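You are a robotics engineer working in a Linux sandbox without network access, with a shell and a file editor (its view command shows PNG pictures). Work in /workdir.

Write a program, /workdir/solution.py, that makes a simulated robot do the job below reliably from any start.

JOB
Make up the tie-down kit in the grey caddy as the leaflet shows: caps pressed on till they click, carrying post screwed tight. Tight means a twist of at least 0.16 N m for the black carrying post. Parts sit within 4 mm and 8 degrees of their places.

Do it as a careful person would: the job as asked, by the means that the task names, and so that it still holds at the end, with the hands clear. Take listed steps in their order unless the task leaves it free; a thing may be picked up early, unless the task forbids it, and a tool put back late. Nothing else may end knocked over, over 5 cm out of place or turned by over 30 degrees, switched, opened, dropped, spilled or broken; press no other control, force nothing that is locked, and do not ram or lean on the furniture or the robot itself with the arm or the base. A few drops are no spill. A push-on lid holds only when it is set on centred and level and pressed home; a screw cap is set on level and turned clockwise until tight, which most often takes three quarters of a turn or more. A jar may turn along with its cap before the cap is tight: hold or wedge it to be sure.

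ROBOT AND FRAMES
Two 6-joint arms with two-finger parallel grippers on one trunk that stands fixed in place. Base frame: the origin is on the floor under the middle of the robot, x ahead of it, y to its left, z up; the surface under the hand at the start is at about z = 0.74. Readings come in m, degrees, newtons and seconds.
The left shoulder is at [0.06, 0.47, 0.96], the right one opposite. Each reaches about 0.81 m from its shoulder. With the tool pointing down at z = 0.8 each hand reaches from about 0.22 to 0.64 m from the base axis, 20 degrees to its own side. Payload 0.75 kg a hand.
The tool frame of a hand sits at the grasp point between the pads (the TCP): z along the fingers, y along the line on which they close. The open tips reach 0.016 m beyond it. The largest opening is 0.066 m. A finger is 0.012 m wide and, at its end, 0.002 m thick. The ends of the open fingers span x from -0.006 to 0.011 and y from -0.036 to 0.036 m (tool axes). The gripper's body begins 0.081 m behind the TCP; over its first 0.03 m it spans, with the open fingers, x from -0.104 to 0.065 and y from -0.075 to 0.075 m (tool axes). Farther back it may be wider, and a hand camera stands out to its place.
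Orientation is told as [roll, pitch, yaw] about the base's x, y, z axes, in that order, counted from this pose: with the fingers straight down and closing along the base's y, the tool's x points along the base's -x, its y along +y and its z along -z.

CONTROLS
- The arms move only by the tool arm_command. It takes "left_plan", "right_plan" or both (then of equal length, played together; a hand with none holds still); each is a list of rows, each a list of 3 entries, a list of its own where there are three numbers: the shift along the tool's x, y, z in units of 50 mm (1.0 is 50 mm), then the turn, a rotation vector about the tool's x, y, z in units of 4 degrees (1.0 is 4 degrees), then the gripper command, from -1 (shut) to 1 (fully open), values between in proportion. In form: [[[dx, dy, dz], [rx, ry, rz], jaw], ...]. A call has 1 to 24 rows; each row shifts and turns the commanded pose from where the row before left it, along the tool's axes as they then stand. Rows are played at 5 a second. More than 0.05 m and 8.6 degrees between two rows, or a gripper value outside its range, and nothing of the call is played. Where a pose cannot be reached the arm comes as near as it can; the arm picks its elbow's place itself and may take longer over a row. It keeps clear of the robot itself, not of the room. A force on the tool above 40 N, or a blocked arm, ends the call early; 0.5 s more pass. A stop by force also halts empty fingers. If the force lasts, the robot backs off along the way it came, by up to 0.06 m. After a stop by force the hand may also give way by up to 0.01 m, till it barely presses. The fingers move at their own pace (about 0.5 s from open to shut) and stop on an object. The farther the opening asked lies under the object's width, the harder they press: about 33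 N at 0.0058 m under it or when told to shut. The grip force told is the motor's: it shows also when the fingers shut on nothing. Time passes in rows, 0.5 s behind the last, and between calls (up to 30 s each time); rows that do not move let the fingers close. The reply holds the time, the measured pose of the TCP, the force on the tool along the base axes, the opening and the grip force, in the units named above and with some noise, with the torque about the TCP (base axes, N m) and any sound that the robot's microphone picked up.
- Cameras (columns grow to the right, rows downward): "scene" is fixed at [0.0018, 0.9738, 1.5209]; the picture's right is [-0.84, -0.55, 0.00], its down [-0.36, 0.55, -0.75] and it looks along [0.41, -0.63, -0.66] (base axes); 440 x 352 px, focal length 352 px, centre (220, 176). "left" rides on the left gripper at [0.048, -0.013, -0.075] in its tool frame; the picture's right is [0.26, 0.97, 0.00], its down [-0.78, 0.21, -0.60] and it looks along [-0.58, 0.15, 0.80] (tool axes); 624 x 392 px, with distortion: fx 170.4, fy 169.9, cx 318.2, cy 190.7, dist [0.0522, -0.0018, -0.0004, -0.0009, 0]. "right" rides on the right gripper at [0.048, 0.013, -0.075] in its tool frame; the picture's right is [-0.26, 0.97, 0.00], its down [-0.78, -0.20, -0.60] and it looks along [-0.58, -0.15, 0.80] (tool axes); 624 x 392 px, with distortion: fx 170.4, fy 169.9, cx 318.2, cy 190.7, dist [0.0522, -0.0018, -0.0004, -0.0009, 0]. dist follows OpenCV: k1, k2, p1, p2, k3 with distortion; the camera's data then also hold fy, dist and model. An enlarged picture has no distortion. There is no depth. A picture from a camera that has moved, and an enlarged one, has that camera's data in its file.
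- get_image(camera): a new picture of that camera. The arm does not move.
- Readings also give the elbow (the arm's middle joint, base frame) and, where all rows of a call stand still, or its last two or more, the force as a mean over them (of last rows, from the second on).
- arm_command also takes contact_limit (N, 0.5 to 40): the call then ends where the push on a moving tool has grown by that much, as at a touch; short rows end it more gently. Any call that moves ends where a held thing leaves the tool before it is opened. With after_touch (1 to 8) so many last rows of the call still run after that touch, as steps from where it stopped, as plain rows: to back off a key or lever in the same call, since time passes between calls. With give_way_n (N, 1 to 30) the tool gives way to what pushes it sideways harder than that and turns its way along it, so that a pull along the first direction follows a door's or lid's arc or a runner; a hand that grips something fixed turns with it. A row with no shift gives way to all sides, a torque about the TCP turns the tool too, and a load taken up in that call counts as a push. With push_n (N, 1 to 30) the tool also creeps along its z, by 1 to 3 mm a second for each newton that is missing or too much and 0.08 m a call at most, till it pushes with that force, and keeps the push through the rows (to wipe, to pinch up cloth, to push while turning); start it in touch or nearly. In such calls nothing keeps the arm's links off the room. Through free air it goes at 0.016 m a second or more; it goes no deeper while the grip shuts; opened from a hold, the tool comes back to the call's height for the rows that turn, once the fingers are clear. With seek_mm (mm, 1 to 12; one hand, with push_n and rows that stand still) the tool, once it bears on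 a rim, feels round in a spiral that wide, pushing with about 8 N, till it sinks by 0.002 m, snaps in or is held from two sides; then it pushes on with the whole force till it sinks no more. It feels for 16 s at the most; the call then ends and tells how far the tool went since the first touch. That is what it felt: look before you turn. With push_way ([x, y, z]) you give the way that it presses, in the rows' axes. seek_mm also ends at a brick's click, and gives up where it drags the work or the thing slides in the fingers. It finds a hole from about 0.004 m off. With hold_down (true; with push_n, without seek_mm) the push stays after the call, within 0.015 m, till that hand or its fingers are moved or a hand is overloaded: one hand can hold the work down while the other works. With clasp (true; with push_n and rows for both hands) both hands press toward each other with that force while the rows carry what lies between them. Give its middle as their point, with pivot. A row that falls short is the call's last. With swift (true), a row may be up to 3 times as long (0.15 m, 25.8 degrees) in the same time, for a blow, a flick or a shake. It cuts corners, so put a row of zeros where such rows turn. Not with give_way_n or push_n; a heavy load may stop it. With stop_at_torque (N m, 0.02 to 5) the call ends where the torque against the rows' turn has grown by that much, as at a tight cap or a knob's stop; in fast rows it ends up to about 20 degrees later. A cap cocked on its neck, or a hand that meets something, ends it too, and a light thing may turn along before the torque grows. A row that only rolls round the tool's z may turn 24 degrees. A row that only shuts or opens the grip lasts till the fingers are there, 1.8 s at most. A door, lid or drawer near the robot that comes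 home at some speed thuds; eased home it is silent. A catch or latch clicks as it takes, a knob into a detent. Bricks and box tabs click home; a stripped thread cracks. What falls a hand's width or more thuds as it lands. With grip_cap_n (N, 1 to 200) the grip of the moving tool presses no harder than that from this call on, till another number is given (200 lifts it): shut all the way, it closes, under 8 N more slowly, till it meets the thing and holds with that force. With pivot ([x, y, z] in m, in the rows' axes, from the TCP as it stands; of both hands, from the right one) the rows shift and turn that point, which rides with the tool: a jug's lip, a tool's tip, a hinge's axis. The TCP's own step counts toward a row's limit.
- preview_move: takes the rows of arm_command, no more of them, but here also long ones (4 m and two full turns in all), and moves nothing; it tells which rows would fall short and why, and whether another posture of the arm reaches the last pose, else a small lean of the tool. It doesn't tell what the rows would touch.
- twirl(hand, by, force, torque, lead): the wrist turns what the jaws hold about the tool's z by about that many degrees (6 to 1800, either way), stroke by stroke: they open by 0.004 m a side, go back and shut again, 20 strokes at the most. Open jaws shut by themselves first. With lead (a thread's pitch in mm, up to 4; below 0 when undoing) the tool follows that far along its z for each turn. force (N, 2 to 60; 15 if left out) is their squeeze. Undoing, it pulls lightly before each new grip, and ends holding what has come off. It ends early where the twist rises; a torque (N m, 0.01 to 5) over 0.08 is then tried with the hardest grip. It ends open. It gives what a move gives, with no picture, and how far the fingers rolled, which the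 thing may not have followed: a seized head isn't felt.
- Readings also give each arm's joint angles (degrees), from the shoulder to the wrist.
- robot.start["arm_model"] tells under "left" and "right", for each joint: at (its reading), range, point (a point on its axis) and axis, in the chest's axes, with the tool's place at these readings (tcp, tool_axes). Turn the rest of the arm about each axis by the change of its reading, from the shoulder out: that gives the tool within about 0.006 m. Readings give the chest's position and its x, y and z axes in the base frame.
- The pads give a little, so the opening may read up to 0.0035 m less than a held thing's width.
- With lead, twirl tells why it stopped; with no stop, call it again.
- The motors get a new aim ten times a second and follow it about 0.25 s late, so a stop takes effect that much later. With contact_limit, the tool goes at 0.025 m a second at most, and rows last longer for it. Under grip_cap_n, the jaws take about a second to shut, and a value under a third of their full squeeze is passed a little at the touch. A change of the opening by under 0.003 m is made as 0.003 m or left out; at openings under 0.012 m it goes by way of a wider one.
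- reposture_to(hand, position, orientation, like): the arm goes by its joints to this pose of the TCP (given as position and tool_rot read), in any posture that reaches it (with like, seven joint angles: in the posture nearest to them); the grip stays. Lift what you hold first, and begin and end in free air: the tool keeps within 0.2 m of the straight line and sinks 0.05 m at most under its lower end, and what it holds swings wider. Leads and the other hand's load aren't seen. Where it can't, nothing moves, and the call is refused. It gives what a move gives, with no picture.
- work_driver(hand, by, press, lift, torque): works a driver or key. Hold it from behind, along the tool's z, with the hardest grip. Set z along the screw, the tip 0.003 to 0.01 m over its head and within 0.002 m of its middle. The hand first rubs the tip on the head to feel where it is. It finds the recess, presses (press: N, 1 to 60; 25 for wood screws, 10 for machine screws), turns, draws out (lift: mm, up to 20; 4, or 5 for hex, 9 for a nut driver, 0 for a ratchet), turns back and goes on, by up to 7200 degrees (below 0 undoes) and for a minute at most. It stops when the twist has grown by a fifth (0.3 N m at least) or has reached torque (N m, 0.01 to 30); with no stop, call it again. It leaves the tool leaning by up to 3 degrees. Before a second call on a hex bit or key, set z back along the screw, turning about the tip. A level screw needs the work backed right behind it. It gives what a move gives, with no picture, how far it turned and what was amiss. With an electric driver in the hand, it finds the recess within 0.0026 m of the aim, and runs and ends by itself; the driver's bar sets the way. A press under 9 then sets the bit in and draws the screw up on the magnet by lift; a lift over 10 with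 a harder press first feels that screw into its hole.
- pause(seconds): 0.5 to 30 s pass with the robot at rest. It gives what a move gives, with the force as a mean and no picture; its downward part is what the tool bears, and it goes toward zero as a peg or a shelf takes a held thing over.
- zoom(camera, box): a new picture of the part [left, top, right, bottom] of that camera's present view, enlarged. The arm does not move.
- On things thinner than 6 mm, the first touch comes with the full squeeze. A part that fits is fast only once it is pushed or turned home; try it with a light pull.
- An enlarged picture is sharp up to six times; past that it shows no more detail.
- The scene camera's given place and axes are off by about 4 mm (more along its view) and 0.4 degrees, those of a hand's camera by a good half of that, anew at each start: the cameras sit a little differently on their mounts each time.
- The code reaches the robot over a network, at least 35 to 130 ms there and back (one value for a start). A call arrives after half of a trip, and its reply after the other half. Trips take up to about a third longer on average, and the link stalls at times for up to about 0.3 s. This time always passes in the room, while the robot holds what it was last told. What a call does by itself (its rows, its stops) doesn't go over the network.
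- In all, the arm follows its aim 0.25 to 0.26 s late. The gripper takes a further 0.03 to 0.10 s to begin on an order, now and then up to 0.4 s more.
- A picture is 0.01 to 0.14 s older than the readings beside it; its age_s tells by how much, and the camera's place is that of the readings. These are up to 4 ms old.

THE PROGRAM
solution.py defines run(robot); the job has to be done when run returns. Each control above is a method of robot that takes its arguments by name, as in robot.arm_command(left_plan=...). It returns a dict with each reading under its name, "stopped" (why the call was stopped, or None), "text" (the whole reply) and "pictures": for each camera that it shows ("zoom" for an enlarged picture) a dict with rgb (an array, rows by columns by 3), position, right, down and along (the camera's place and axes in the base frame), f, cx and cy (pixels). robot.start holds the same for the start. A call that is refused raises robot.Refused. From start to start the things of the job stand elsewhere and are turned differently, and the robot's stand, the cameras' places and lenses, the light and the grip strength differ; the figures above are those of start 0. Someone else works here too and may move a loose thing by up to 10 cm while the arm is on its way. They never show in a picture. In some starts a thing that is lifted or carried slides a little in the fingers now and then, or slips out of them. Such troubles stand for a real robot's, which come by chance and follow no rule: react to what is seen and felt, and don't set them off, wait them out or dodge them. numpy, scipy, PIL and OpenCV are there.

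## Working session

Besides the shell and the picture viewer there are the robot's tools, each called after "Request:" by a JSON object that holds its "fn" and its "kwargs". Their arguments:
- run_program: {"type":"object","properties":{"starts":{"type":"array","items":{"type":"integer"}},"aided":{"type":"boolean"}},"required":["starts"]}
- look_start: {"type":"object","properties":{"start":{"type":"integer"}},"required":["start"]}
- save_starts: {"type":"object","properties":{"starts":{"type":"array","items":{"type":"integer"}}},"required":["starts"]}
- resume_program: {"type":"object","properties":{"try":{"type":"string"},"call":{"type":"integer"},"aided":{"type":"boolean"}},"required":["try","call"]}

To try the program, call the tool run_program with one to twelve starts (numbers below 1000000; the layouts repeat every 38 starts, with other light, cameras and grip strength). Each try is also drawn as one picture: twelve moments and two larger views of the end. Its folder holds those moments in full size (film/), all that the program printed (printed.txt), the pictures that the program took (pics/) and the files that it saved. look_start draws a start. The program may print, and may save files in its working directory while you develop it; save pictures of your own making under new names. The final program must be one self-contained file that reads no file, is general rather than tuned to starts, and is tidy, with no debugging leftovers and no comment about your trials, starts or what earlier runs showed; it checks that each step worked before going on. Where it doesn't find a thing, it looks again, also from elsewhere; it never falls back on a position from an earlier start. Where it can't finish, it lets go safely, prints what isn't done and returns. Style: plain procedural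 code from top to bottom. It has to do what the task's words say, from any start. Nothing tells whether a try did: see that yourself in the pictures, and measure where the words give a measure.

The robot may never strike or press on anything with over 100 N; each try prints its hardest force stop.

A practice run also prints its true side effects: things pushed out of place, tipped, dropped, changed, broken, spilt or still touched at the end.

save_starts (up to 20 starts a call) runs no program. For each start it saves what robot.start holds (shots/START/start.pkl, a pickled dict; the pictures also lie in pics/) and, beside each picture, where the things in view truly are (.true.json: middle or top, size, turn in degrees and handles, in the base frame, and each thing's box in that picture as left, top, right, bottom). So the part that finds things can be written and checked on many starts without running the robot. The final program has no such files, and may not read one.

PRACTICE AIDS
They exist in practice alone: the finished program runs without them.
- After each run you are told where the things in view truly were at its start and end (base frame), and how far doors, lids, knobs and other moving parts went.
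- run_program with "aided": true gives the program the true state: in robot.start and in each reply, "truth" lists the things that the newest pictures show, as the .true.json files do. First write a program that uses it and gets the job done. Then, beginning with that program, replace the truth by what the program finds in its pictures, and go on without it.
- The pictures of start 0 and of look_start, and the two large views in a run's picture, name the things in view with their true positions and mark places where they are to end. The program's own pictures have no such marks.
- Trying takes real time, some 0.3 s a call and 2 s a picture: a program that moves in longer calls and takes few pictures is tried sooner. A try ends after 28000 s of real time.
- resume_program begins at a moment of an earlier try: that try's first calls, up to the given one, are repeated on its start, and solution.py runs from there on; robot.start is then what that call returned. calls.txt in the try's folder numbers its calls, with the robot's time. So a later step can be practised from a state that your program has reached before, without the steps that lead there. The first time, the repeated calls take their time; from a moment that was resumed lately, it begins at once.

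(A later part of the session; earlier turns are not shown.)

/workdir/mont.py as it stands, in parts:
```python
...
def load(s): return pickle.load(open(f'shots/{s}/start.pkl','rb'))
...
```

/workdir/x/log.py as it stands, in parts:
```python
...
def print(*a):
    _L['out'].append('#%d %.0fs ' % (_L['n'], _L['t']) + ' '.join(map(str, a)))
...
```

Request:
{"fn": "run_program", "kwargs": {"starts": [283,284,285,286,287,288,289,290,291,292], "aided": false}}

```text
start 283: the program ran to its end; ended at 1430 s after 879 calls; force stops 0; side effects: none; picture: runs/045_start283/film.png
truly, at the start (base frame, m): grey strap caddy middle [0.51, 0.15, 0.775], turned -90.0 degrees; black corner guard middle [0.502, 0.548, 0.762], turned -1.0 degrees; blue strap coil middle [0.348, 0.417, 0.752], turned -139.0 degrees; red strap hook middle [0.503, -0.11, 0.744], turned 175.0 degrees; cam buckle middle [0.659, 0.215, 0.747], turned 87.0 degrees; black corner guard middle [0.319, 0.225, 0.762], turned 124.0 degrees; blue strap coil middle [0.631, 0.378, 0.752], turned -4.0 degrees; red strap hook middle [0.514, -0.259, 0.744], turned 93.0 degrees; cam buckle middle [0.308, -0.393, 0.747], turned 170.0 degrees; black corner guard middle [0.492, 0.64, 0.762], turned 33.0 degrees; yellow strap coil middle [0.528, 0.385, 0.752], turned -21.0 degrees; red strap hook middle [0.651, -0.099, 0.744], turned -81.0 degrees; cam buckle middle [0.342, -0.041, 0.747], turned -59.0 degrees; black corner guard middle [0.43, 0.389, 0.762], turned -121.0 degrees; yellow strap coil middle [0.645, 0.467, 0.752], turned 73.0 degrees; red strap hook middle [0.631, -0.307, 0.744], turned 134.0 degrees
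truly, at the end (base frame, m): grey strap caddy middle [0.481, 0.173, 0.775], turned -91.0 degrees; blue strap coil middle [0.482, 0.269, 0.76], turned -157.0 degrees; red strap hook middle [0.542, 0.119, 0.752], turned -91.0 degrees; cam buckle middle [0.42, 0.199, 0.755], turned -91.0 degrees; black corner guard middle [0.404, 0.041, 0.77], turned -1.0 degrees; blue strap coil middle [0.479, 0.079, 0.76], turned -35.0 degrees; red strap hook middle [0.544, 0.227, 0.752], turned -90.0 degrees; cam buckle middle [0.418, 0.148, 0.755], turned -91.0 degrees; black corner guard middle [0.408, 0.309, 0.77], turned -91.0 degrees; yellow strap coil middle [0.482, 0.268, 0.785], turned -38.0 degrees; red strap hook middle [0.541, 0.119, 0.76], turned -91.0 degrees; cam buckle middle [0.42, 0.253, 0.755], turned -91.0 degrees; black corner guard middle [0.557, 0.305, 0.77], turned 179.0 degrees; yellow strap coil middle [0.478, 0.078, 0.785], turned 27.0 degrees; red strap hook middle [0.543, 0.226, 0.76], turned -92.0 degrees; cam buckle middle [0.418, 0.095, 0.755], turned -91.0 degrees
The kit is made up.

start 284: the program ran to its end; ended at 1331 s after 829 calls; force stops 0; side effects: none; picture: runs/045_start284/film.png
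truly, at the start (base frame, m): grey strap caddy middle [0.488, 0.252, 0.775], turned -75.0 degrees; black corner guard middle [0.242, 0.398, 0.762], turned 165.0 degrees; blue strap coil middle [0.457, 0.6, 0.752], turned 116.0 degrees; red strap hook middle [0.455, -0.029, 0.744], turned -91.0 degrees; cam buckle middle [0.461, -0.113, 0.747], turned 82.0 degrees; black corner guard middle [0.313, 0.621, 0.762], turned 13.0 degrees; blue strap coil middle [0.45, 0.483, 0.752], turned -5.0 degrees; red strap hook middle [0.569, -0.153, 0.744], turned 102.0 degrees; cam buckle middle [0.315, 0.212, 0.747], turned 3.0 degrees; black corner guard middle [0.559, 0.739, 0.762], turned 12.0 degrees; yellow strap coil middle [0.363, 0.757, 0.752], turned 17.0 degrees; red strap hook middle [0.534, -0.004, 0.744], turned -81.0 degrees; cam buckle middle [0.324, -0.157, 0.747], turned -113.0 degrees; black corner guard middle [0.444, 0.677, 0.762], turned -12.0 degrees; yellow strap coil middle [0.614, 0.611, 0.752], turned 102.0 degrees; red strap hook middle [0.376, -0.284, 0.744], turned -103.0 degrees
truly, at the end (base frame, m): grey strap caddy middle [0.494, 0.248, 0.775], turned -77.0 degrees; black corner guard middle [0.453, 0.101, 0.77], turned 13.0 degrees; blue strap coil middle [0.516, 0.156, 0.76], turned 57.0 degrees; red strap hook middle [0.566, 0.21, 0.752], turned -77.0 degrees; cam buckle middle [0.451, 0.158, 0.755], turned -76.0 degrees; black corner guard middle [0.39, 0.361, 0.77], turned -77.0 degrees; blue strap coil middle [0.472, 0.34, 0.76], turned -21.0 degrees; red strap hook middle [0.541, 0.315, 0.76], turned -77.0 degrees; cam buckle middle [0.415, 0.31, 0.755], turned -76.0 degrees; black corner guard middle [0.534, 0.396, 0.77], turned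 -167.0 degrees; yellow strap coil middle [0.472, 0.339, 0.785], turned -44.0 degrees; red strap hook middle [0.567, 0.21, 0.76], turned -77.0 degrees; cam buckle middle [0.428, 0.258, 0.755], turned -76.0 degrees; black corner guard middle [0.596, 0.134, 0.77], turned 103.0 degrees; yellow strap coil middle [0.516, 0.156, 0.785], turned 54.0 degrees; red strap hook middle [0.541, 0.315, 0.752], turned -77.0 degrees
The kit is made up.

start 285: the program ran to its end; ended at 1487 s after 909 calls; force stops 0; side effects: none; picture: runs/045_start285/film.png
truly, at the start (base frame, m): grey strap caddy middle [0.486, 0.186, 0.775], turned -91.0 degrees; black corner guard middle [0.514, 0.649, 0.762], turned -171.0 degrees; blue strap coil middle [0.265, 0.56, 0.752], turned 91.0 degrees; red strap hook middle [0.437, -0.084, 0.744], turned -87.0 degrees; cam buckle middle [0.296, 0.027, 0.747], turned -101.0 degrees; black corner guard middle [0.266, 0.414, 0.762], turned -13.0 degrees; blue strap coil middle [0.725, 0.444, 0.752], turned -9.0 degrees; red strap hook middle [0.47, -0.255, 0.744], turned -115.0 degrees; cam buckle middle [0.303, -0.092, 0.747], turned 70.0 degrees; black corner guard middle [0.406, 0.622, 0.762], turned -120.0 degrees; yellow strap coil middle [0.298, 0.668, 0.752], turned 169.0 degrees; cam buckle middle [0.576, -0.178, 0.747], turned 103.0 degrees; black corner guard middle [0.273, 0.333, 0.762], turned -58.0 degrees; yellow strap coil middle [0.533, 0.445, 0.752], turned 135.0 degrees; red strap hook middle [0.579, -0.267, 0.744], turned -170.0 degrees; cam buckle middle [0.332, -0.367, 0.747], turned -111.0 degrees
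truly, at the end (base frame, m): grey strap caddy middle [0.493, 0.181, 0.775], turned -94.0 degrees; black corner guard middle [0.556, 0.042, 0.77], turned 86.0 degrees; blue strap coil middle [0.499, 0.275, 0.76], turned 46.0 degrees; red strap hook middle [0.558, 0.231, 0.752], turned -94.0 degrees; cam buckle middle [0.435, 0.262, 0.755], turned -94.0 degrees; black corner guard middle [0.408, 0.053, 0.77], turned -4.0 degrees; blue strap coil middle [0.485, 0.086, 0.76], turned -31.0 degrees; red strap hook middle [0.55, 0.123, 0.752], turned -94.0 degrees; cam buckle middle [0.433, 0.211, 0.755], turned -94.0 degrees; black corner guard middle [0.576, 0.309, 0.77], turned 176.0 degrees; yellow strap coil middle [0.499, 0.276, 0.785], turned 106.0 degrees; red strap hook middle [0.55, 0.123, 0.76], turned -94.0 degrees; cam buckle middle [0.426, 0.107, 0.755], turned -94.0 degrees; black corner guard middle [0.428, 0.319, 0.77], turned -94.0 degrees; yellow strap coil middle [0.486, 0.085, 0.785], turned 86.0 degrees; red strap hook middle [0.557, 0.23, 0.76], turned -95.0 degrees
the right arm was stopped in row 10 (right hand): the held thing left the tool; the commanded pose is now the measured one
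The kit is made up.

start 286: the program ran to its end; ended at 1374 s after 802 calls; force stops 0; side effects: none; picture: runs/045_start286/film.png
truly, at the start (base frame, m): grey strap caddy middle [0.44, 0.269, 0.775], turned -83.0 degrees; black corner guard middle [0.278, 0.586, 0.762], turned -66.0 degrees; blue strap coil middle [0.581, 0.514, 0.752], turned -85.0 degrees; red strap hook middle [0.434, 0.027, 0.744], turned 179.0 degrees; cam buckle middle [0.279, 0.061, 0.747], turned -153.0 degrees; black corner guard middle [0.479, 0.753, 0.762], turned 83.0 degrees; blue strap coil middle [0.444, 0.53, 0.752], turned -72.0 degrees; red strap hook middle [0.409, -0.158, 0.744], turned -18.0 degrees; cam buckle middle [0.272, 0.233, 0.747], turned -103.0 degrees; black corner guard middle [0.283, 0.684, 0.762], turned -25.0 degrees; yellow strap coil middle [0.361, 0.627, 0.752], turned 71.0 degrees; red strap hook middle [0.534, -0.172, 0.744], turned 51.0 degrees; cam buckle middle [0.449, -0.051, 0.747], turned 177.0 degrees; black corner guard middle [0.53, 0.62, 0.762], turned 80.0 degrees; yellow strap coil middle [0.249, 0.408, 0.752], turned 26.0 degrees; red strap hook middle [0.253, -0.247, 0.744], turned -67.0 degrees
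truly, at the end (base frame, m): grey strap caddy middle [0.447, 0.264, 0.775], turned -87.0 degrees; black corner guard middle [0.381, 0.127, 0.77], turned 4.0 degrees; blue strap coil middle [0.452, 0.17, 0.76], turned -127.0 degrees; red strap hook middle [0.507, 0.322, 0.752], turned -86.0 degrees; cam buckle middle [0.38, 0.339, 0.755], turned -87.0 degrees; black corner guard middle [0.513, 0.403, 0.77], turned -177.0 degrees; blue strap coil middle [0.441, 0.359, 0.76], turned -98.0 degrees; red strap hook middle [0.512, 0.215, 0.752], turned -87.0 degrees; cam buckle middle [0.384, 0.287, 0.755], turned -87.0 degrees; black corner guard middle [0.528, 0.135, 0.77], turned 93.0 degrees; yellow strap coil middle [0.442, 0.36, 0.785], turned 30.0 degrees; red strap hook middle [0.506, 0.323, 0.76], turned -87.0 degrees; cam buckle middle [0.387, 0.234, 0.755], turned -86.0 degrees; black corner guard middle [0.365, 0.395, 0.77], turned -87.0 degrees; yellow strap coil middle [0.452, 0.17, 0.785], turned 0.0 degrees; red strap hook middle [0.512, 0.215, 0.76], turned -87.0 degrees
The kit is made up.

start 287: the program ran to its end; ended at 1760 s after 1149 calls; force stops 18, the hardest at 40 N; side effects: none; picture: runs/045_start287/film.png
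truly, at the start (base frame, m): grey strap caddy middle [0.546, 0.093, 0.775], turned -80.0 degrees; black corner guard middle [0.342, 0.333, 0.762], turned 95.0 degrees; blue strap coil middle [0.491, 0.345, 0.752], turned -164.0 degrees; red strap hook middle [0.508, -0.432, 0.744], turned 160.0 degrees; cam buckle middle [0.452, -0.212, 0.747], turned 74.0 degrees; black corner guard middle [0.48, 0.646, 0.762], turned -20.0 degrees; blue strap coil middle [0.569, 0.35, 0.752], turned -85.0 degrees; red strap hook middle [0.536, -0.297, 0.744], turned -98.0 degrees; cam buckle middle [0.623, -0.227, 0.747], turned 179.0 degrees; black corner guard middle [0.553, 0.51, 0.762], turned 109.0 degrees; yellow strap coil middle [0.677, 0.396, 0.752], turned -133.0 degrees; red strap hook middle [0.587, -0.144, 0.744], turned -21.0 degrees; cam buckle middle [0.346, -0.262, 0.747], turned -111.0 degrees; black corner guard middle [0.377, 0.512, 0.762], turned 178.0 degrees; yellow strap coil middle [0.478, 0.431, 0.752], turned -86.0 degrees; red strap hook middle [0.641, -0.327, 0.744], turned -61.0 degrees
truly, at the end (base frame, m): grey strap caddy middle [0.423, 0.111, 0.775], turned -74.0 degrees; black corner guard middle [0.531, 0.003, 0.77], turned 105.0 degrees; blue strap coil middle [0.397, 0.202, 0.76], turned 167.0 degrees; red strap hook middle [0.467, 0.181, 0.752], turned -75.0 degrees; cam buckle middle [0.371, 0.069, 0.755], turned -74.0 degrees; black corner guard middle [0.48, 0.646, 0.762], turned -20.0 degrees; blue strap coil middle [0.449, 0.019, 0.76], turned -118.0 degrees; red strap hook middle [0.497, 0.077, 0.752], turned -75.0 degrees; cam buckle middle [0.386, 0.019, 0.755], turned -74.0 degrees; black corner guard middle [0.315, 0.22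, 0.77], turned -73.0 degrees; yellow strap coil middle [0.449, 0.019, 0.785], turned -178.0 degrees; red strap hook middle [0.467, 0.18, 0.76], turned -74.0 degrees; cam buckle middle [0.357, 0.119, 0.755], turned -74.0 degrees; black corner guard middle [0.456, 0.261, 0.77], turned -164.0 degrees; yellow strap coil middle [0.397, 0.203, 0.785], turned -127.0 degrees; red strap hook middle [0.498, 0.076, 0.76], turned -74.0 degrees
as stopped in row 21 (left hand): the force on the tool passed its limit at 40 N (the readings are from after the stop); the commanded pose is now the measured one
the left arm was stopped in row 21 (left hand): the force on the tool passed its limit at 40 N (the readings are from after the stop); the commanded pose is now the measured one
the left arm was stopped in row 21 (left hand): the force on the tool passed its limit at 40 N (the readings are from after the stop); the commanded pose is now the measured one
the left arm was stopped in row 21 (left hand): the force on the tool passed its limit at 40 N (the readings are from after the stop); the commanded pose is now the measured one
the left arm was stopped in row 21 (left hand): the force on the tool passed its limit at 40 N (the readings are from after the stop); the commanded pose is now the measured one
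the left arm was stopped in row 21 (left hand): the force on the tool passed its limit at 40 N (the readings are from after the stop); the commanded pose is now the measured one
the left arm was stopped in row 21 (left hand): the force on the tool passed its limit at 40 N (the readings are from after the stop); the commanded pose is now the measured one
the left arm was stopped in row 21 (left hand): the force on the tool passed its limit at 40 N (the readings are from after the stop); the commanded pose is now the measured one
the left arm was stopped in row 21 (left hand): the force on the tool passed its limit at 40 N (the readings are from after the stop); the commanded pose is now the measured one
the left arm was stopped in row 21 (left hand): the force on the tool passed its limit at 40 N (the readings are from after the stop); the commanded pose is now the measured one
the left arm was stopped in row 21 (left hand): the force on the tool passed its limit at 40 N (the readings are from after the stop); the commanded pose is now the measured one
the left arm was stopped in row 22 (left hand): the force on the tool passed its limit at 40 N (the readings are from after the stop); the commanded pose is now the measured one
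the left arm was stopped in row 22 (left hand): the force on the tool passed its limit at 40 N (the readings are from after the stop); the commanded pose is now the measured one
the left arm was stopped in row 21 (left hand): the force on the tool passed its limit at 40 N (the readings are from after the stop); the commanded pose is now the measured one
Not done: guard, post

start 288: the program ran to its end; ended at 1333 s after 828 calls; force stops 0; side effects: none; picture: runs/045_start288/film.png
truly, at the start (base frame, m): grey strap caddy middle [0.46, 0.3, 0.775], turned -90.0 degrees; black corner guard middle [0.324, 0.669, 0.762], turned -154.0 degrees; blue strap coil middle [0.347, 0.747, 0.752], turned -85.0 degrees; red strap hook middle [0.603, -0.056, 0.744], turned 81.0 degrees; cam buckle middle [0.259, 0.174, 0.747], turned 20.0 degrees; black corner guard middle [0.305, 0.845, 0.762], turned 93.0 degrees; blue strap coil middle [0.509, 0.568, 0.752], turned -46.0 degrees; red strap hook middle [0.418, -0.073, 0.744], turned 102.0 degrees; cam buckle middle [0.422, 0.062, 0.747], turned -107.0 degrees; black corner guard middle [0.254, 0.589, 0.762], turned 152.0 degrees; yellow strap coil middle [0.675, 0.607, 0.752], turned -117.0 degrees; red strap hook middle [0.588, 0.068, 0.744], turned 112.0 degrees; cam buckle middle [0.508, 0.053, 0.747], turned -152.0 degrees; black corner guard middle [0.286, 0.504, 0.762], turned 24.0 degrees; yellow strap coil middle [0.474, 0.684, 0.752], turned -166.0 degrees; red strap hook middle [0.355, -0.178, 0.744], turned 171.0 degrees
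truly, at the end (base frame, m): grey strap caddy middle [0.464, 0.297, 0.775], turned -90.0 degrees; black corner guard middle [0.537, 0.432, 0.77], turned 180.0 degrees; blue strap coil middle [0.463, 0.203, 0.76], turned -157.0 degrees; red strap hook middle [0.525, 0.244, 0.76], turned -90.0 degrees; cam buckle middle [0.402, 0.271, 0.755], turned -90.0 degrees; black corner guard middle [0.537, 0.163, 0.77], turned 89.0 degrees; blue strap coil middle [0.464, 0.392, 0.76], turned -75.0 degrees; red strap hook middle [0.525, 0.244, 0.752], turned -90.0 degrees; cam buckle middle [0.401, 0.376, 0.755], turned -90.0 degrees; black corner guard middle [0.39, 0.432, 0.77], turned -90.0 degrees; yellow strap coil middle [0.464, 0.203, 0.785], turned -132.0 degrees; red strap hook middle [0.525, 0.352, 0.76], turned -90.0 degrees; cam buckle middle [0.401, 0.324, 0.755], turned -90.0 degrees; black corner guard middle [0.39, 0.163, 0.77], turned 0.0 degrees; yellow strap coil middle [0.463, 0.392, 0.785], turned 153.0 degrees; red strap hook middle [0.526, 0.351, 0.752], turned -90.0 degrees
The kit is made up.

start 289: the program ran to its end; ended at 1432 s after 848 calls; force stops 0; side effects: none; picture: runs/045_start289/film.png
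truly, at the start (base frame, m): grey strap caddy middle [0.46, 0.25, 0.775], turned -90.0 degrees; black corner guard middle [0.421, 0.495, 0.762], turned -121.0 degrees; blue strap coil middle [0.71, 0.516, 0.752], turned -9.0 degrees; red strap hook middle [0.419, -0.191, 0.744], turned 30.0 degrees; cam buckle middle [0.388, -0.083, 0.747], turned 76.0 degrees; black corner guard middle [0.248, 0.304, 0.762], turned -102.0 degrees; blue strap coil middle [0.539, 0.499, 0.752], turned -160.0 degrees; red strap hook middle [0.461, -0.077, 0.744], turned -97.0 degrees; cam buckle middle [0.391, 0.002, 0.747], turned -108.0 degrees; black corner guard middle [0.254, 0.491, 0.762], turned 22.0 degrees; yellow strap coil middle [0.568, 0.702, 0.752], turned -172.0 degrees; red strap hook middle [0.559, -0.011, 0.744], turned 92.0 degrees; cam buckle middle [0.246, 0.214, 0.747], turned -83.0 degrees; black corner guard middle [0.315, 0.662, 0.762], turned -48.0 degrees; yellow strap coil middle [0.42, 0.701, 0.752], turned 53.0 degrees; red strap hook middle [0.558, -0.142, 0.744], turned -82.0 degrees
truly, at the end (base frame, m): grey strap caddy middle [0.46, 0.248, 0.775], turned -91.0 degrees; black corner guard middle [0.531, 0.114, 0.77], turned 89.0 degrees; blue strap coil middle [0.458, 0.153, 0.76], turned -87.0 degrees; red strap hook middle [0.524, 0.302, 0.752], turned -91.0 degrees; cam buckle middle [0.397, 0.223, 0.755], turned -91.0 degrees; black corner guard middle [0.389, 0.384, 0.77], turned -92.0 degrees; blue strap coil middle [0.462, 0.343, 0.76], turned -176.0 degrees; red strap hook middle [0.522, 0.193, 0.752], turned -91.0 degrees; cam buckle middle [0.398, 0.276, 0.755], turned -91.0 degrees; black corner guard middle [0.383, 0.116, 0.77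], turned -1.0 degrees; yellow strap coil middle [0.458, 0.154, 0.785], turned 127.0 degrees; red strap hook middle [0.522, 0.194, 0.76], turned -91.0 degrees; cam buckle middle [0.4, 0.328, 0.755], turned -91.0 degrees; black corner guard middle [0.537, 0.381, 0.77], turned 179.0 degrees; yellow strap coil middle [0.462, 0.343, 0.785], turned 7.0 degrees; red strap hook middle [0.523, 0.302, 0.76], turned -91.0 degrees
the hook isn't where it was
The kit is made up.

start 290: the program ran to its end; ended at 1463 s after 877 calls; force stops 0; side effects: none; picture: runs/045_start290/film.png
truly, at the start (base frame, m): grey strap caddy middle [0.485, 0.142, 0.775], turned 86.0 degrees; black corner guard middle [0.393, 0.687, 0.762], turned 115.0 degrees; blue strap coil middle [0.323, 0.49, 0.752], turned -100.0 degrees; red strap hook middle [0.449, -0.093, 0.744], turned -100.0 degrees; cam buckle middle [0.321, -0.029, 0.747], turned -21.0 degrees; black corner guard middle [0.411, 0.433, 0.762], turned 98.0 degrees; blue strap coil middle [0.615, 0.552, 0.752], turned -120.0 degrees; red strap hook middle [0.29, -0.371, 0.744], turned 164.0 degrees; cam buckle middle [0.329, -0.146, 0.747], turned 147.0 degrees; black corner guard middle [0.604, 0.399, 0.762], turned 173.0 degrees; yellow strap coil middle [0.28, 0.342, 0.752], turned 13.0 degrees; red strap hook middle [0.549, -0.111, 0.744], turned 146.0 degrees; cam buckle middle [0.524, -0.2, 0.747], turned 159.0 degrees; black corner guard middle [0.315, 0.145, 0.762], turned 168.0 degrees; yellow strap coil middle [0.505, 0.366, 0.752], turned -70.0 degrees; red strap hook middle [0.581, -0.285, 0.744], turned -14.0 degrees
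truly, at the end (base frame, m): grey strap caddy middle [0.471, 0.153, 0.775], turned 86.0 degrees; black corner guard middle [0.387, 0.025, 0.77], turned -4.0 degrees; blue strap coil middle [0.478, 0.249, 0.76], turned -134.0 degrees; red strap hook middle [0.412, 0.211, 0.752], turned 86.0 degrees; cam buckle middle [0.528, 0.071, 0.755], turned 85.0 degrees; black corner guard middle [0.554, 0.283, 0.77], turned 176.0 degrees; blue strap coil middle [0.464, 0.059, 0.76], turned -168.0 degrees; red strap hook middle [0.405, 0.103, 0.76], turned 86.0 degrees; cam buckle middle [0.532, 0.122, 0.755], turned 86.0 degrees; black corner guard middle [0.406, 0.293, 0.77], turned -94.0 degrees; yellow strap coil middle [0.477, 0.249, 0.785], turned 11.0 degrees; red strap hook middle [0.412, 0.211, 0.76], turned 86.0 degrees; cam buckle middle [0.539, 0.226, 0.755], turned 86.0 degrees; black corner guard middle [0.535, 0.015, 0.77], turned 86.0 degrees; yellow strap coil middle [0.464, 0.059, 0.785], turned -106.0 degrees; red strap hook middle [0.405, 0.103, 0.752], turned 86.0 degrees
the hook isn't where it was
The kit is made up.

start 291: the program ran to its end; ended at 1515 s after 914 calls; force stops 0; side effects: none; picture: runs/045_start291/film.png
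truly, at the start (base frame, m): grey strap caddy middle [0.503, 0.04, 0.775], turned -91.0 degrees; black corner guard middle [0.423, 0.265, 0.762], turned 142.0 degrees; blue strap coil middle [0.56, 0.293, 0.752], turned -2.0 degrees; red strap hook middle [0.506, -0.473, 0.744], turned -148.0 degrees; cam buckle middle [0.301, -0.292, 0.747], turned 163.0 degrees; black corner guard middle [0.243, 0.393, 0.762], turned 121.0 degrees; blue strap coil middle [0.334, 0.336, 0.752], turned -83.0 degrees; red strap hook middle [0.394, -0.271, 0.744], turned -62.0 degrees; cam buckle middle [0.607, -0.206, 0.747], turned 59.0 degrees; black corner guard middle [0.533, 0.551, 0.762], turned 27.0 degrees; yellow strap coil middle [0.63, 0.469, 0.752], turned -136.0 degrees; red strap hook middle [0.524, -0.198, 0.744], turned 104.0 degrees; cam buckle middle [0.307, -0.002, 0.747], turned -137.0 degrees; black corner guard middle [0.369, 0.545, 0.762], turned -39.0 degrees; yellow strap coil middle [0.375, 0.417, 0.752], turned -80.0 degrees; red strap hook middle [0.572, -0.344, 0.744], turned -63.0 degrees
truly, at the end (base frame, m): grey strap caddy middle [0.446, 0.049, 0.775], turned -92.0 degrees; black corner guard middle [0.523, 0.181, 0.77], turned 178.0 degrees; blue strap coil middle [0.449, 0.143, 0.76], turned -18.0 degrees; red strap hook middle [0.508, 0.102, 0.752], turned -92.0 degrees; cam buckle middle [0.382, 0.024, 0.755], turned -92.0 degrees; black corner guard middle [0.368, -0.083, 0.77], turned -2.0 degrees; blue strap coil middle [0.443, -0.045, 0.76], turned -53.0 degrees; red strap hook middle [0.505, -0.007, 0.752], turned -93.0 degrees; cam buckle middle [0.382, -0.028, 0.755], turned -92.0 degrees; black corner guard middle [0.516,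 -0.088, 0.77], turned 88.0 degrees; yellow strap coil middle [0.442, -0.045, 0.785], turned 163.0 degrees; red strap hook middle [0.509, 0.102, 0.76], turned -92.0 degrees; cam buckle middle [0.386, 0.129, 0.755], turned -93.0 degrees; black corner guard middle [0.375, 0.184, 0.77], turned -92.0 degrees; yellow strap coil middle [0.447, 0.144, 0.785], turned -112.0 degrees; red strap hook middle [0.506, -0.007, 0.76], turned -90.0 degrees
the left arm was stopped in row 5 (left hand): the held thing left the tool; the commanded pose is now the measured one
the right arm was stopped in row 15 (right hand): the held thing left the tool; the commanded pose is now the measured one
the guard isn't where it was
The kit is made up.

start 292: the program ran to its end; ended at 1403 s after 856 calls; force stops 0; side effects: none; picture: runs/045_start292/film.png
truly, at the start (base frame, m): grey strap caddy middle [0.377, 0.186, 0.775], turned 92.0 degrees; black corner guard middle [0.526, 0.684, 0.762], turned -5.0 degrees; blue strap coil middle [0.575, 0.382, 0.752], turned -81.0 degrees; red strap hook middle [0.57, 0.22, 0.744], turned 72.0 degrees; cam buckle middle [0.466, -0.023, 0.747], turned 92.0 degrees; black corner guard middle [0.451, 0.588, 0.762], turned -92.0 degrees; blue strap coil middle [0.623, 0.524, 0.752], turned 58.0 degrees; red strap hook middle [0.439, -0.148, 0.744], turned -99.0 degrees; cam buckle middle [0.247, -0.051, 0.747], turned 47.0 degrees; black corner guard middle [0.529, 0.492, 0.762], turned 165.0 degrees; yellow strap coil middle [0.344, 0.739, 0.752], turned -7.0 degrees; red strap hook middle [0.381, -0.319, 0.744], turned -163.0 degrees; cam buckle middle [0.362, -0.098, 0.747], turned 83.0 degrees; black corner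 guard middle [0.279, 0.586, 0.762], turned -30.0 degrees; yellow strap coil middle [0.367, 0.528, 0.752], turned -94.0 degrees; red strap hook middle [0.587, 0.066, 0.744], turned 49.0 degrees
truly, at the end (base frame, m): grey strap caddy middle [0.383, 0.18, 0.775], turned 90.0 degrees; black corner guard middle [0.308, 0.046, 0.77], turned 0.0 degrees; blue strap coil middle [0.381, 0.085, 0.76], turned -126.0 degrees; red strap hook middle [0.32, 0.125, 0.752], turned 90.0 degrees; cam buckle middle [0.444, 0.205, 0.755], turned 89.0 degrees; black corner guard middle [0.456, 0.046, 0.77], turned 90.0 degrees; blue strap coil middle [0.382, 0.275, 0.76], turned 19.0 degrees; red strap hook middle [0.321, 0.233, 0.752], turned 91.0 degrees; cam buckle middle [0.445, 0.154, 0.755], turned 90.0 degrees; black corner guard middle [0.309, 0.314, 0.77], turned -90.0 degrees; yellow strap coil middle [0.383, 0.274, 0.785], turned -82.0 degrees; red strap hook middle [0.32, 0.125, 0.76], turned 90.0 degrees; cam buckle middle [0.444, 0.258, 0.755], turned 90.0 degrees; black corner guard middle [0.457, 0.314, 0.77], turned 179.0 degrees; yellow strap coil middle [0.383, 0.084, 0.785], turned -152.0 degrees; red strap hook middle [0.321, 0.234, 0.76], turned 89.0 degrees
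the right arm was stopped in row 4 (right hand): the held thing left the tool; the commanded pose is now the measured one
The kit is made up.
```

View /workdir/runs/045_start287/film.png

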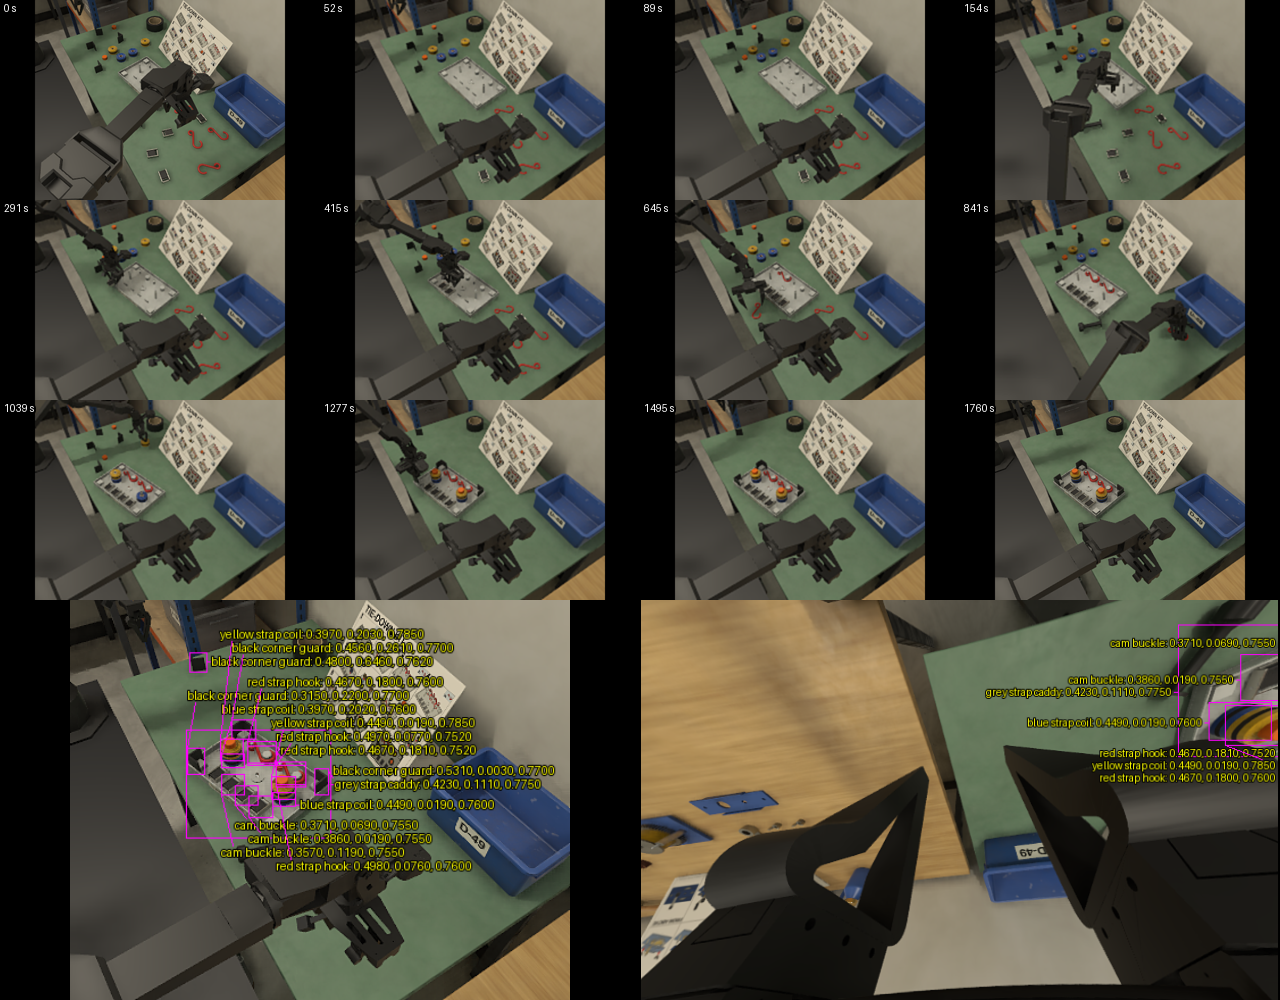

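```bash
cd /workdir; cut -c1-120 runs/045_start287/printed.txt; ls runs/045_start287 runs/045_start287/film; ls runs/045_start287/pics | wc -l; ls runs/045_start287/pics | grep png | tail -80 | tr '\n' ' '; awk '$1>=770 && $1<=860' runs/045_start287/calls.txt | awk '{printf "%s:%s:%s ",$1,$2,substr($4,1,4)}'
```

```text
the caddy isn't where it was
the left arm was stopped in row 23 (left hand): the force on the tool passed its limit at 40 N (the readings are from af
the left arm was stopped in row 22 (left hand): the force on the tool passed its limit at 40 N (the readings are from af
the left arm was stopped in row 21 (left hand): the force on the tool passed its limit at 40 N (the readings are from af
the left arm was stopped in row 21 (left hand): the force on the tool passed its limit at 40 N (the readings are from af
the left arm was stopped in row 21 (left hand): the force on the tool passed its limit at 40 N (the readings are from af
the left arm was stopped in row 21 (left hand): the force on the tool passed its limit at 40 N (the readings are from af
the left arm was stopped in row 21 (left hand): the force on the tool passed its limit at 40 N (the readings are from af
the left arm was stopped in row 21 (left hand): the force on the tool passed its limit at 40 N (the readings are from af
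the left arm was stopped in row 21 (left hand): the force on the tool passed its limit at 40 N (the readings are from af
the left arm was stopped in row 21 (left hand): the force on the tool passed its limit at 40 N (the readings are from af
the left arm was stopped in row 21 (left hand): the force on the tool passed its limit at 40 N (the readings are from af
the left arm was stopped in row 21 (left hand): the force on the tool passed its limit at 40 N (the readings are from af
the left arm was stopped in row 21 (left hand): the force on the tool passed its limit at 40 N (the readings are from af
the left arm was stopped in row 21 (left hand): the force on the tool passed its limit at 40 N (the readings are from af
the left arm was stopped in row 21 (left hand): the force on the tool passed its limit at 40 N (the readings are from af
the left arm was stopped in row 22 (left hand): the force on the tool passed its limit at 40 N (the readings are from af
the left arm was stopped in row 22 (left hand): the force on the tool passed its limit at 40 N (the readings are from af
the left arm was stopped in row 21 (left hand): the force on the tool passed its limit at 40 N (the readings are from af
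Not done: guard, post
runs/045_start287:
calls.txt
film
film.png
pics
printed.txt
solution.py

runs/045_start287/film:
00_0s.png
01_52s.png
02_89s.png
03_154s.png
04_291s.png
05_415s.png
06_645s.png
07_841s.png
08_1039s.png
09_1277s.png
10_1495s.png
11_1760s.png
430
460_zoom.png 465_zoom.png 469_zoom.png 473_zoom.png 487_zoom.png 491_zoom.png 495_zoom.png 502_zoom.png 512_zoom.png 524_zoom.png 534_zoom.png 539_zoom.png 543_zoom.png 547_zoom.png 559_zoom.png 563_zoom.png 567_zoom.png 574_zoom.png 587_zoom.png 598_zoom.png 608_zoom.png 612_zoom.png 616_zoom.png 620_zoom.png 631_zoom.png 635_zoom.png 639_zoom.png 644_zoom.png 654_zoom.png 661_zoom.png 665_zoom.png 669_zoom.png 679_zoom.png 688_zoom.png 692_zoom.png 696_zoom.png 706_zoom.png 711_zoom.png 715_zoom.png 719_zoom.png 730_zoom.png 736_zoom.png 740_zoom.png 744_zoom.png 753_zoom.png 758_zoom.png 763_zoom.png 781_zoom.png 785_zoom.png 795_zoom.png 804_zoom.png 809_zoom.png 836_zoom.png 841_zoom.png 851_zoom.png 857_zoom.png 861_zoom.png 866_zoom.png 875_zoom.png 879_zoom.png 883_zoom.png 888_zoom.png 899_zoom.png 905_zoom.png 909_zoom.png 913_zoom.png 922_zoom.png 926_zoom.png 930_zoom.png 939_zoom.png 943_zoom.png 948_zoom.png 957_zoom.png 961_zoom.png 965_zoom.png 974_zoom.png 978_zoom.png 982_zoom.png 991_zoom.png 996_zoom.png 770:1170.0:arm_ 771:1170.8:arm_ 772:1171.7:arm_ 773:1172.5:arm_ 774:1173.2:arm_ 775:1174.0:arm_ 776:1174.9:arm_ 777:1175.7:arm_ 778:1176.4:arm_ 779:1178.3:arm_ 780:1179.7:arm_ 781:1179.7:zoom 782:1186.6:arm_ 783:1189.0:arm_ 784:1189.8:repo 785:1190.5:arm_ 786:1190.6:zoom 787:1192.0:arm_ 788:1193.2:arm_ 789:1195.2:arm_ 790:1196.6:arm_ 791:1197.7:arm_ 792:1203.2:arm_ 793:1206.3:arm_ 794:1207.1:repo 795:1207.8:arm_ 796:1207.9:zoom 797:1209.1:arm_ 798:1210.2:arm_ 799:1213.3:arm_ 800:1214.0:arm_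 801:1214.1:zoom 802:1215.5:arm_ 803:1217.5:arm_ 804:1218.7:arm_ 805:1218.7:zoom 806:1224.5:arm_ 807:1228.6:arm_ 808:1229.4:repo 809:1230.2:arm_ 810:1230.2:zoom 811:1231.6:arm_ 812:1232.8:arm_ 813:1234.6:arm_ 814:1235.9:arm_ 815:1237.3:arm_ 816:1241.4:arm_ 817:1242.2:repo 818:1242.9:arm_ 819:1243.0:zoom 820:1244.2:arm_ 821:1246.2:arm_ 822:1247.0:arm_ 823:1247.0:zoom 824:1248.5:arm_ 825:1250.5:arm_ 826:1251.6:arm_ 827:1251.7:zoom 828:1257.4:arm_ 829:1260.0:arm_ 830:1260.7:repo 831:1261.5:arm_ 832:1261.6:zoom 833:1262.8:arm_ 834:1264.1:arm_ 835:1265.9:arm_ 836:1267.3:arm_ 837:1268.6:arm_ 838:1274.2:arm_ 839:1275.7:arm_ 840:1276.5:repo 841:1277.3:arm_ 842:1277.3:zoom 843:1278.8:arm_ 844:1279.7:arm_ 845:1281.9:arm_ 846:1282.7:repo 847:1283.5:arm_ 848:1283.5:zoom 849:1286.4:arm_ 850:1288.4:arm_ 851:1289.6:arm_ 852:1289.7:zoom 853:1297.3:arm_ 854:1298.0:repo 855:1298.8:arm_ 856:1298.8:zoom 857:1305.4:arm_ 858:1306.2:repo 859:1307.0:repo 860:1307.9:arm_ 
```

```bash
cd /workdir; python3 - <<'E'
import cv2, json, numpy as np, glob
d='runs/045_start287/pics/'
fs=sorted(glob.glob(d+'*_zoom.png'),key=lambda f:int(f.split('/')[-1].split('_')[0]))
print([f.split('/')[-1].split('_')[0] for f in fs][:40])
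for f in fs:
    n=int(f.split('/')[-1].split('_')[0])
    if 845<=n<=915:
        j=json.load(open(f[:-4]+'.json')); print(n,np.round(j['position'],3),np.round(j['along'],2))
sel=[f for f in fs if int(f.split('/')[-1].split('_')[0]) in (851,857,861,866,875,879)]
ims=[cv2.resize(cv2.imread(f),(624,392)) for f in sel]
cv2.imwrite('v/a.png',np.vstack([np.hstack(ims[i:i+2]) for i in range(0,len(ims),2)]))
E
awk '$1>=853 && $1<=900' runs/045_start287/calls.txt | awk '{printf "%s:%s:%s ",$1,$2,substr($4,1,4)}'
```

```text
['009', '010', '014', '015', '018', '019', '023', '024', '027', '028', '032', '033', '036', '037', '042', '043', '047', '048', '054', '055', '059', '060', '063', '064', '068', '069', '072', '073', '077', '078', '081', '082', '086', '087', '091', '092', '097', '098', '102', '103']
851 [0.56  0.016 0.917] [-0.18  0.06 -0.98]
857 [0.562 0.018 0.889] [-0.2   0.05 -0.98]
861 [0.56  0.018 0.93 ] [-0.2   0.05 -0.98]
866 [0.378 0.555 0.909] [ 0.19 -0.58 -0.79]
875 [0.449 0.301 0.898] [ 0.33 -0.54 -0.78]
879 [0.45  0.305 0.871] [ 0.32 -0.55 -0.78]
883 [0.449 0.307 0.909] [ 0.31 -0.54 -0.78]
888 [0.594 0.484 0.911] [-0.32  0.48 -0.82]
899 [0.269 0.251 0.899] [ 0.32 -0.53 -0.78]
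905 [0.268 0.248 0.871] [ 0.35 -0.52 -0.78]
909 [0.267 0.248 0.912] [ 0.34 -0.53 -0.78]
913 [0.464 0.62  0.915] [ 0.34 -0.01 -0.94]
853:1297.3:arm_ 854:1298.0:repo 855:1298.8:arm_ 856:1298.8:zoom 857:1305.4:arm_ 858:1306.2:repo 859:1307.0:repo 860:1307.9:arm_ 861:1309.1:arm_ 862:1311.6:arm_ 863:1312.4:repo 864:1313.1:arm_ 865:1313.2:zoom 866:1315.7:arm_ 867:1316.5:repo 868:1317.2:arm_ 869:1317.3:zoom 870:1321.8:arm_ 871:1322.6:repo 872:1323.4:arm_ 873:1323.4:zoom 874:1331.0:arm_ 875:1331.8:repo 876:1332.6:repo 877:1333.6:arm_ 878:1334.7:arm_ 879:1337.6:arm_ 880:1338.4:repo 881:1339.2:arm_ 882:1339.2:zoom 883:1341.7:arm_ 884:1342.4:repo 885:1343.2:arm_ 886:1343.3:zoom 887:1347.7:arm_ 888:1348.5:repo 889:1349.3:arm_ 890:1349.3:zoom 891:1357.3:arm_ 892:1358.1:repo 893:1358.9:repo 894:1359.9:arm_ 895:1361.0:arm_ 896:1363.5:arm_ 897:1364.3:repo 898:1365.0:arm_ 899:1365.1:zoom 900:1367.6:arm_ 
```

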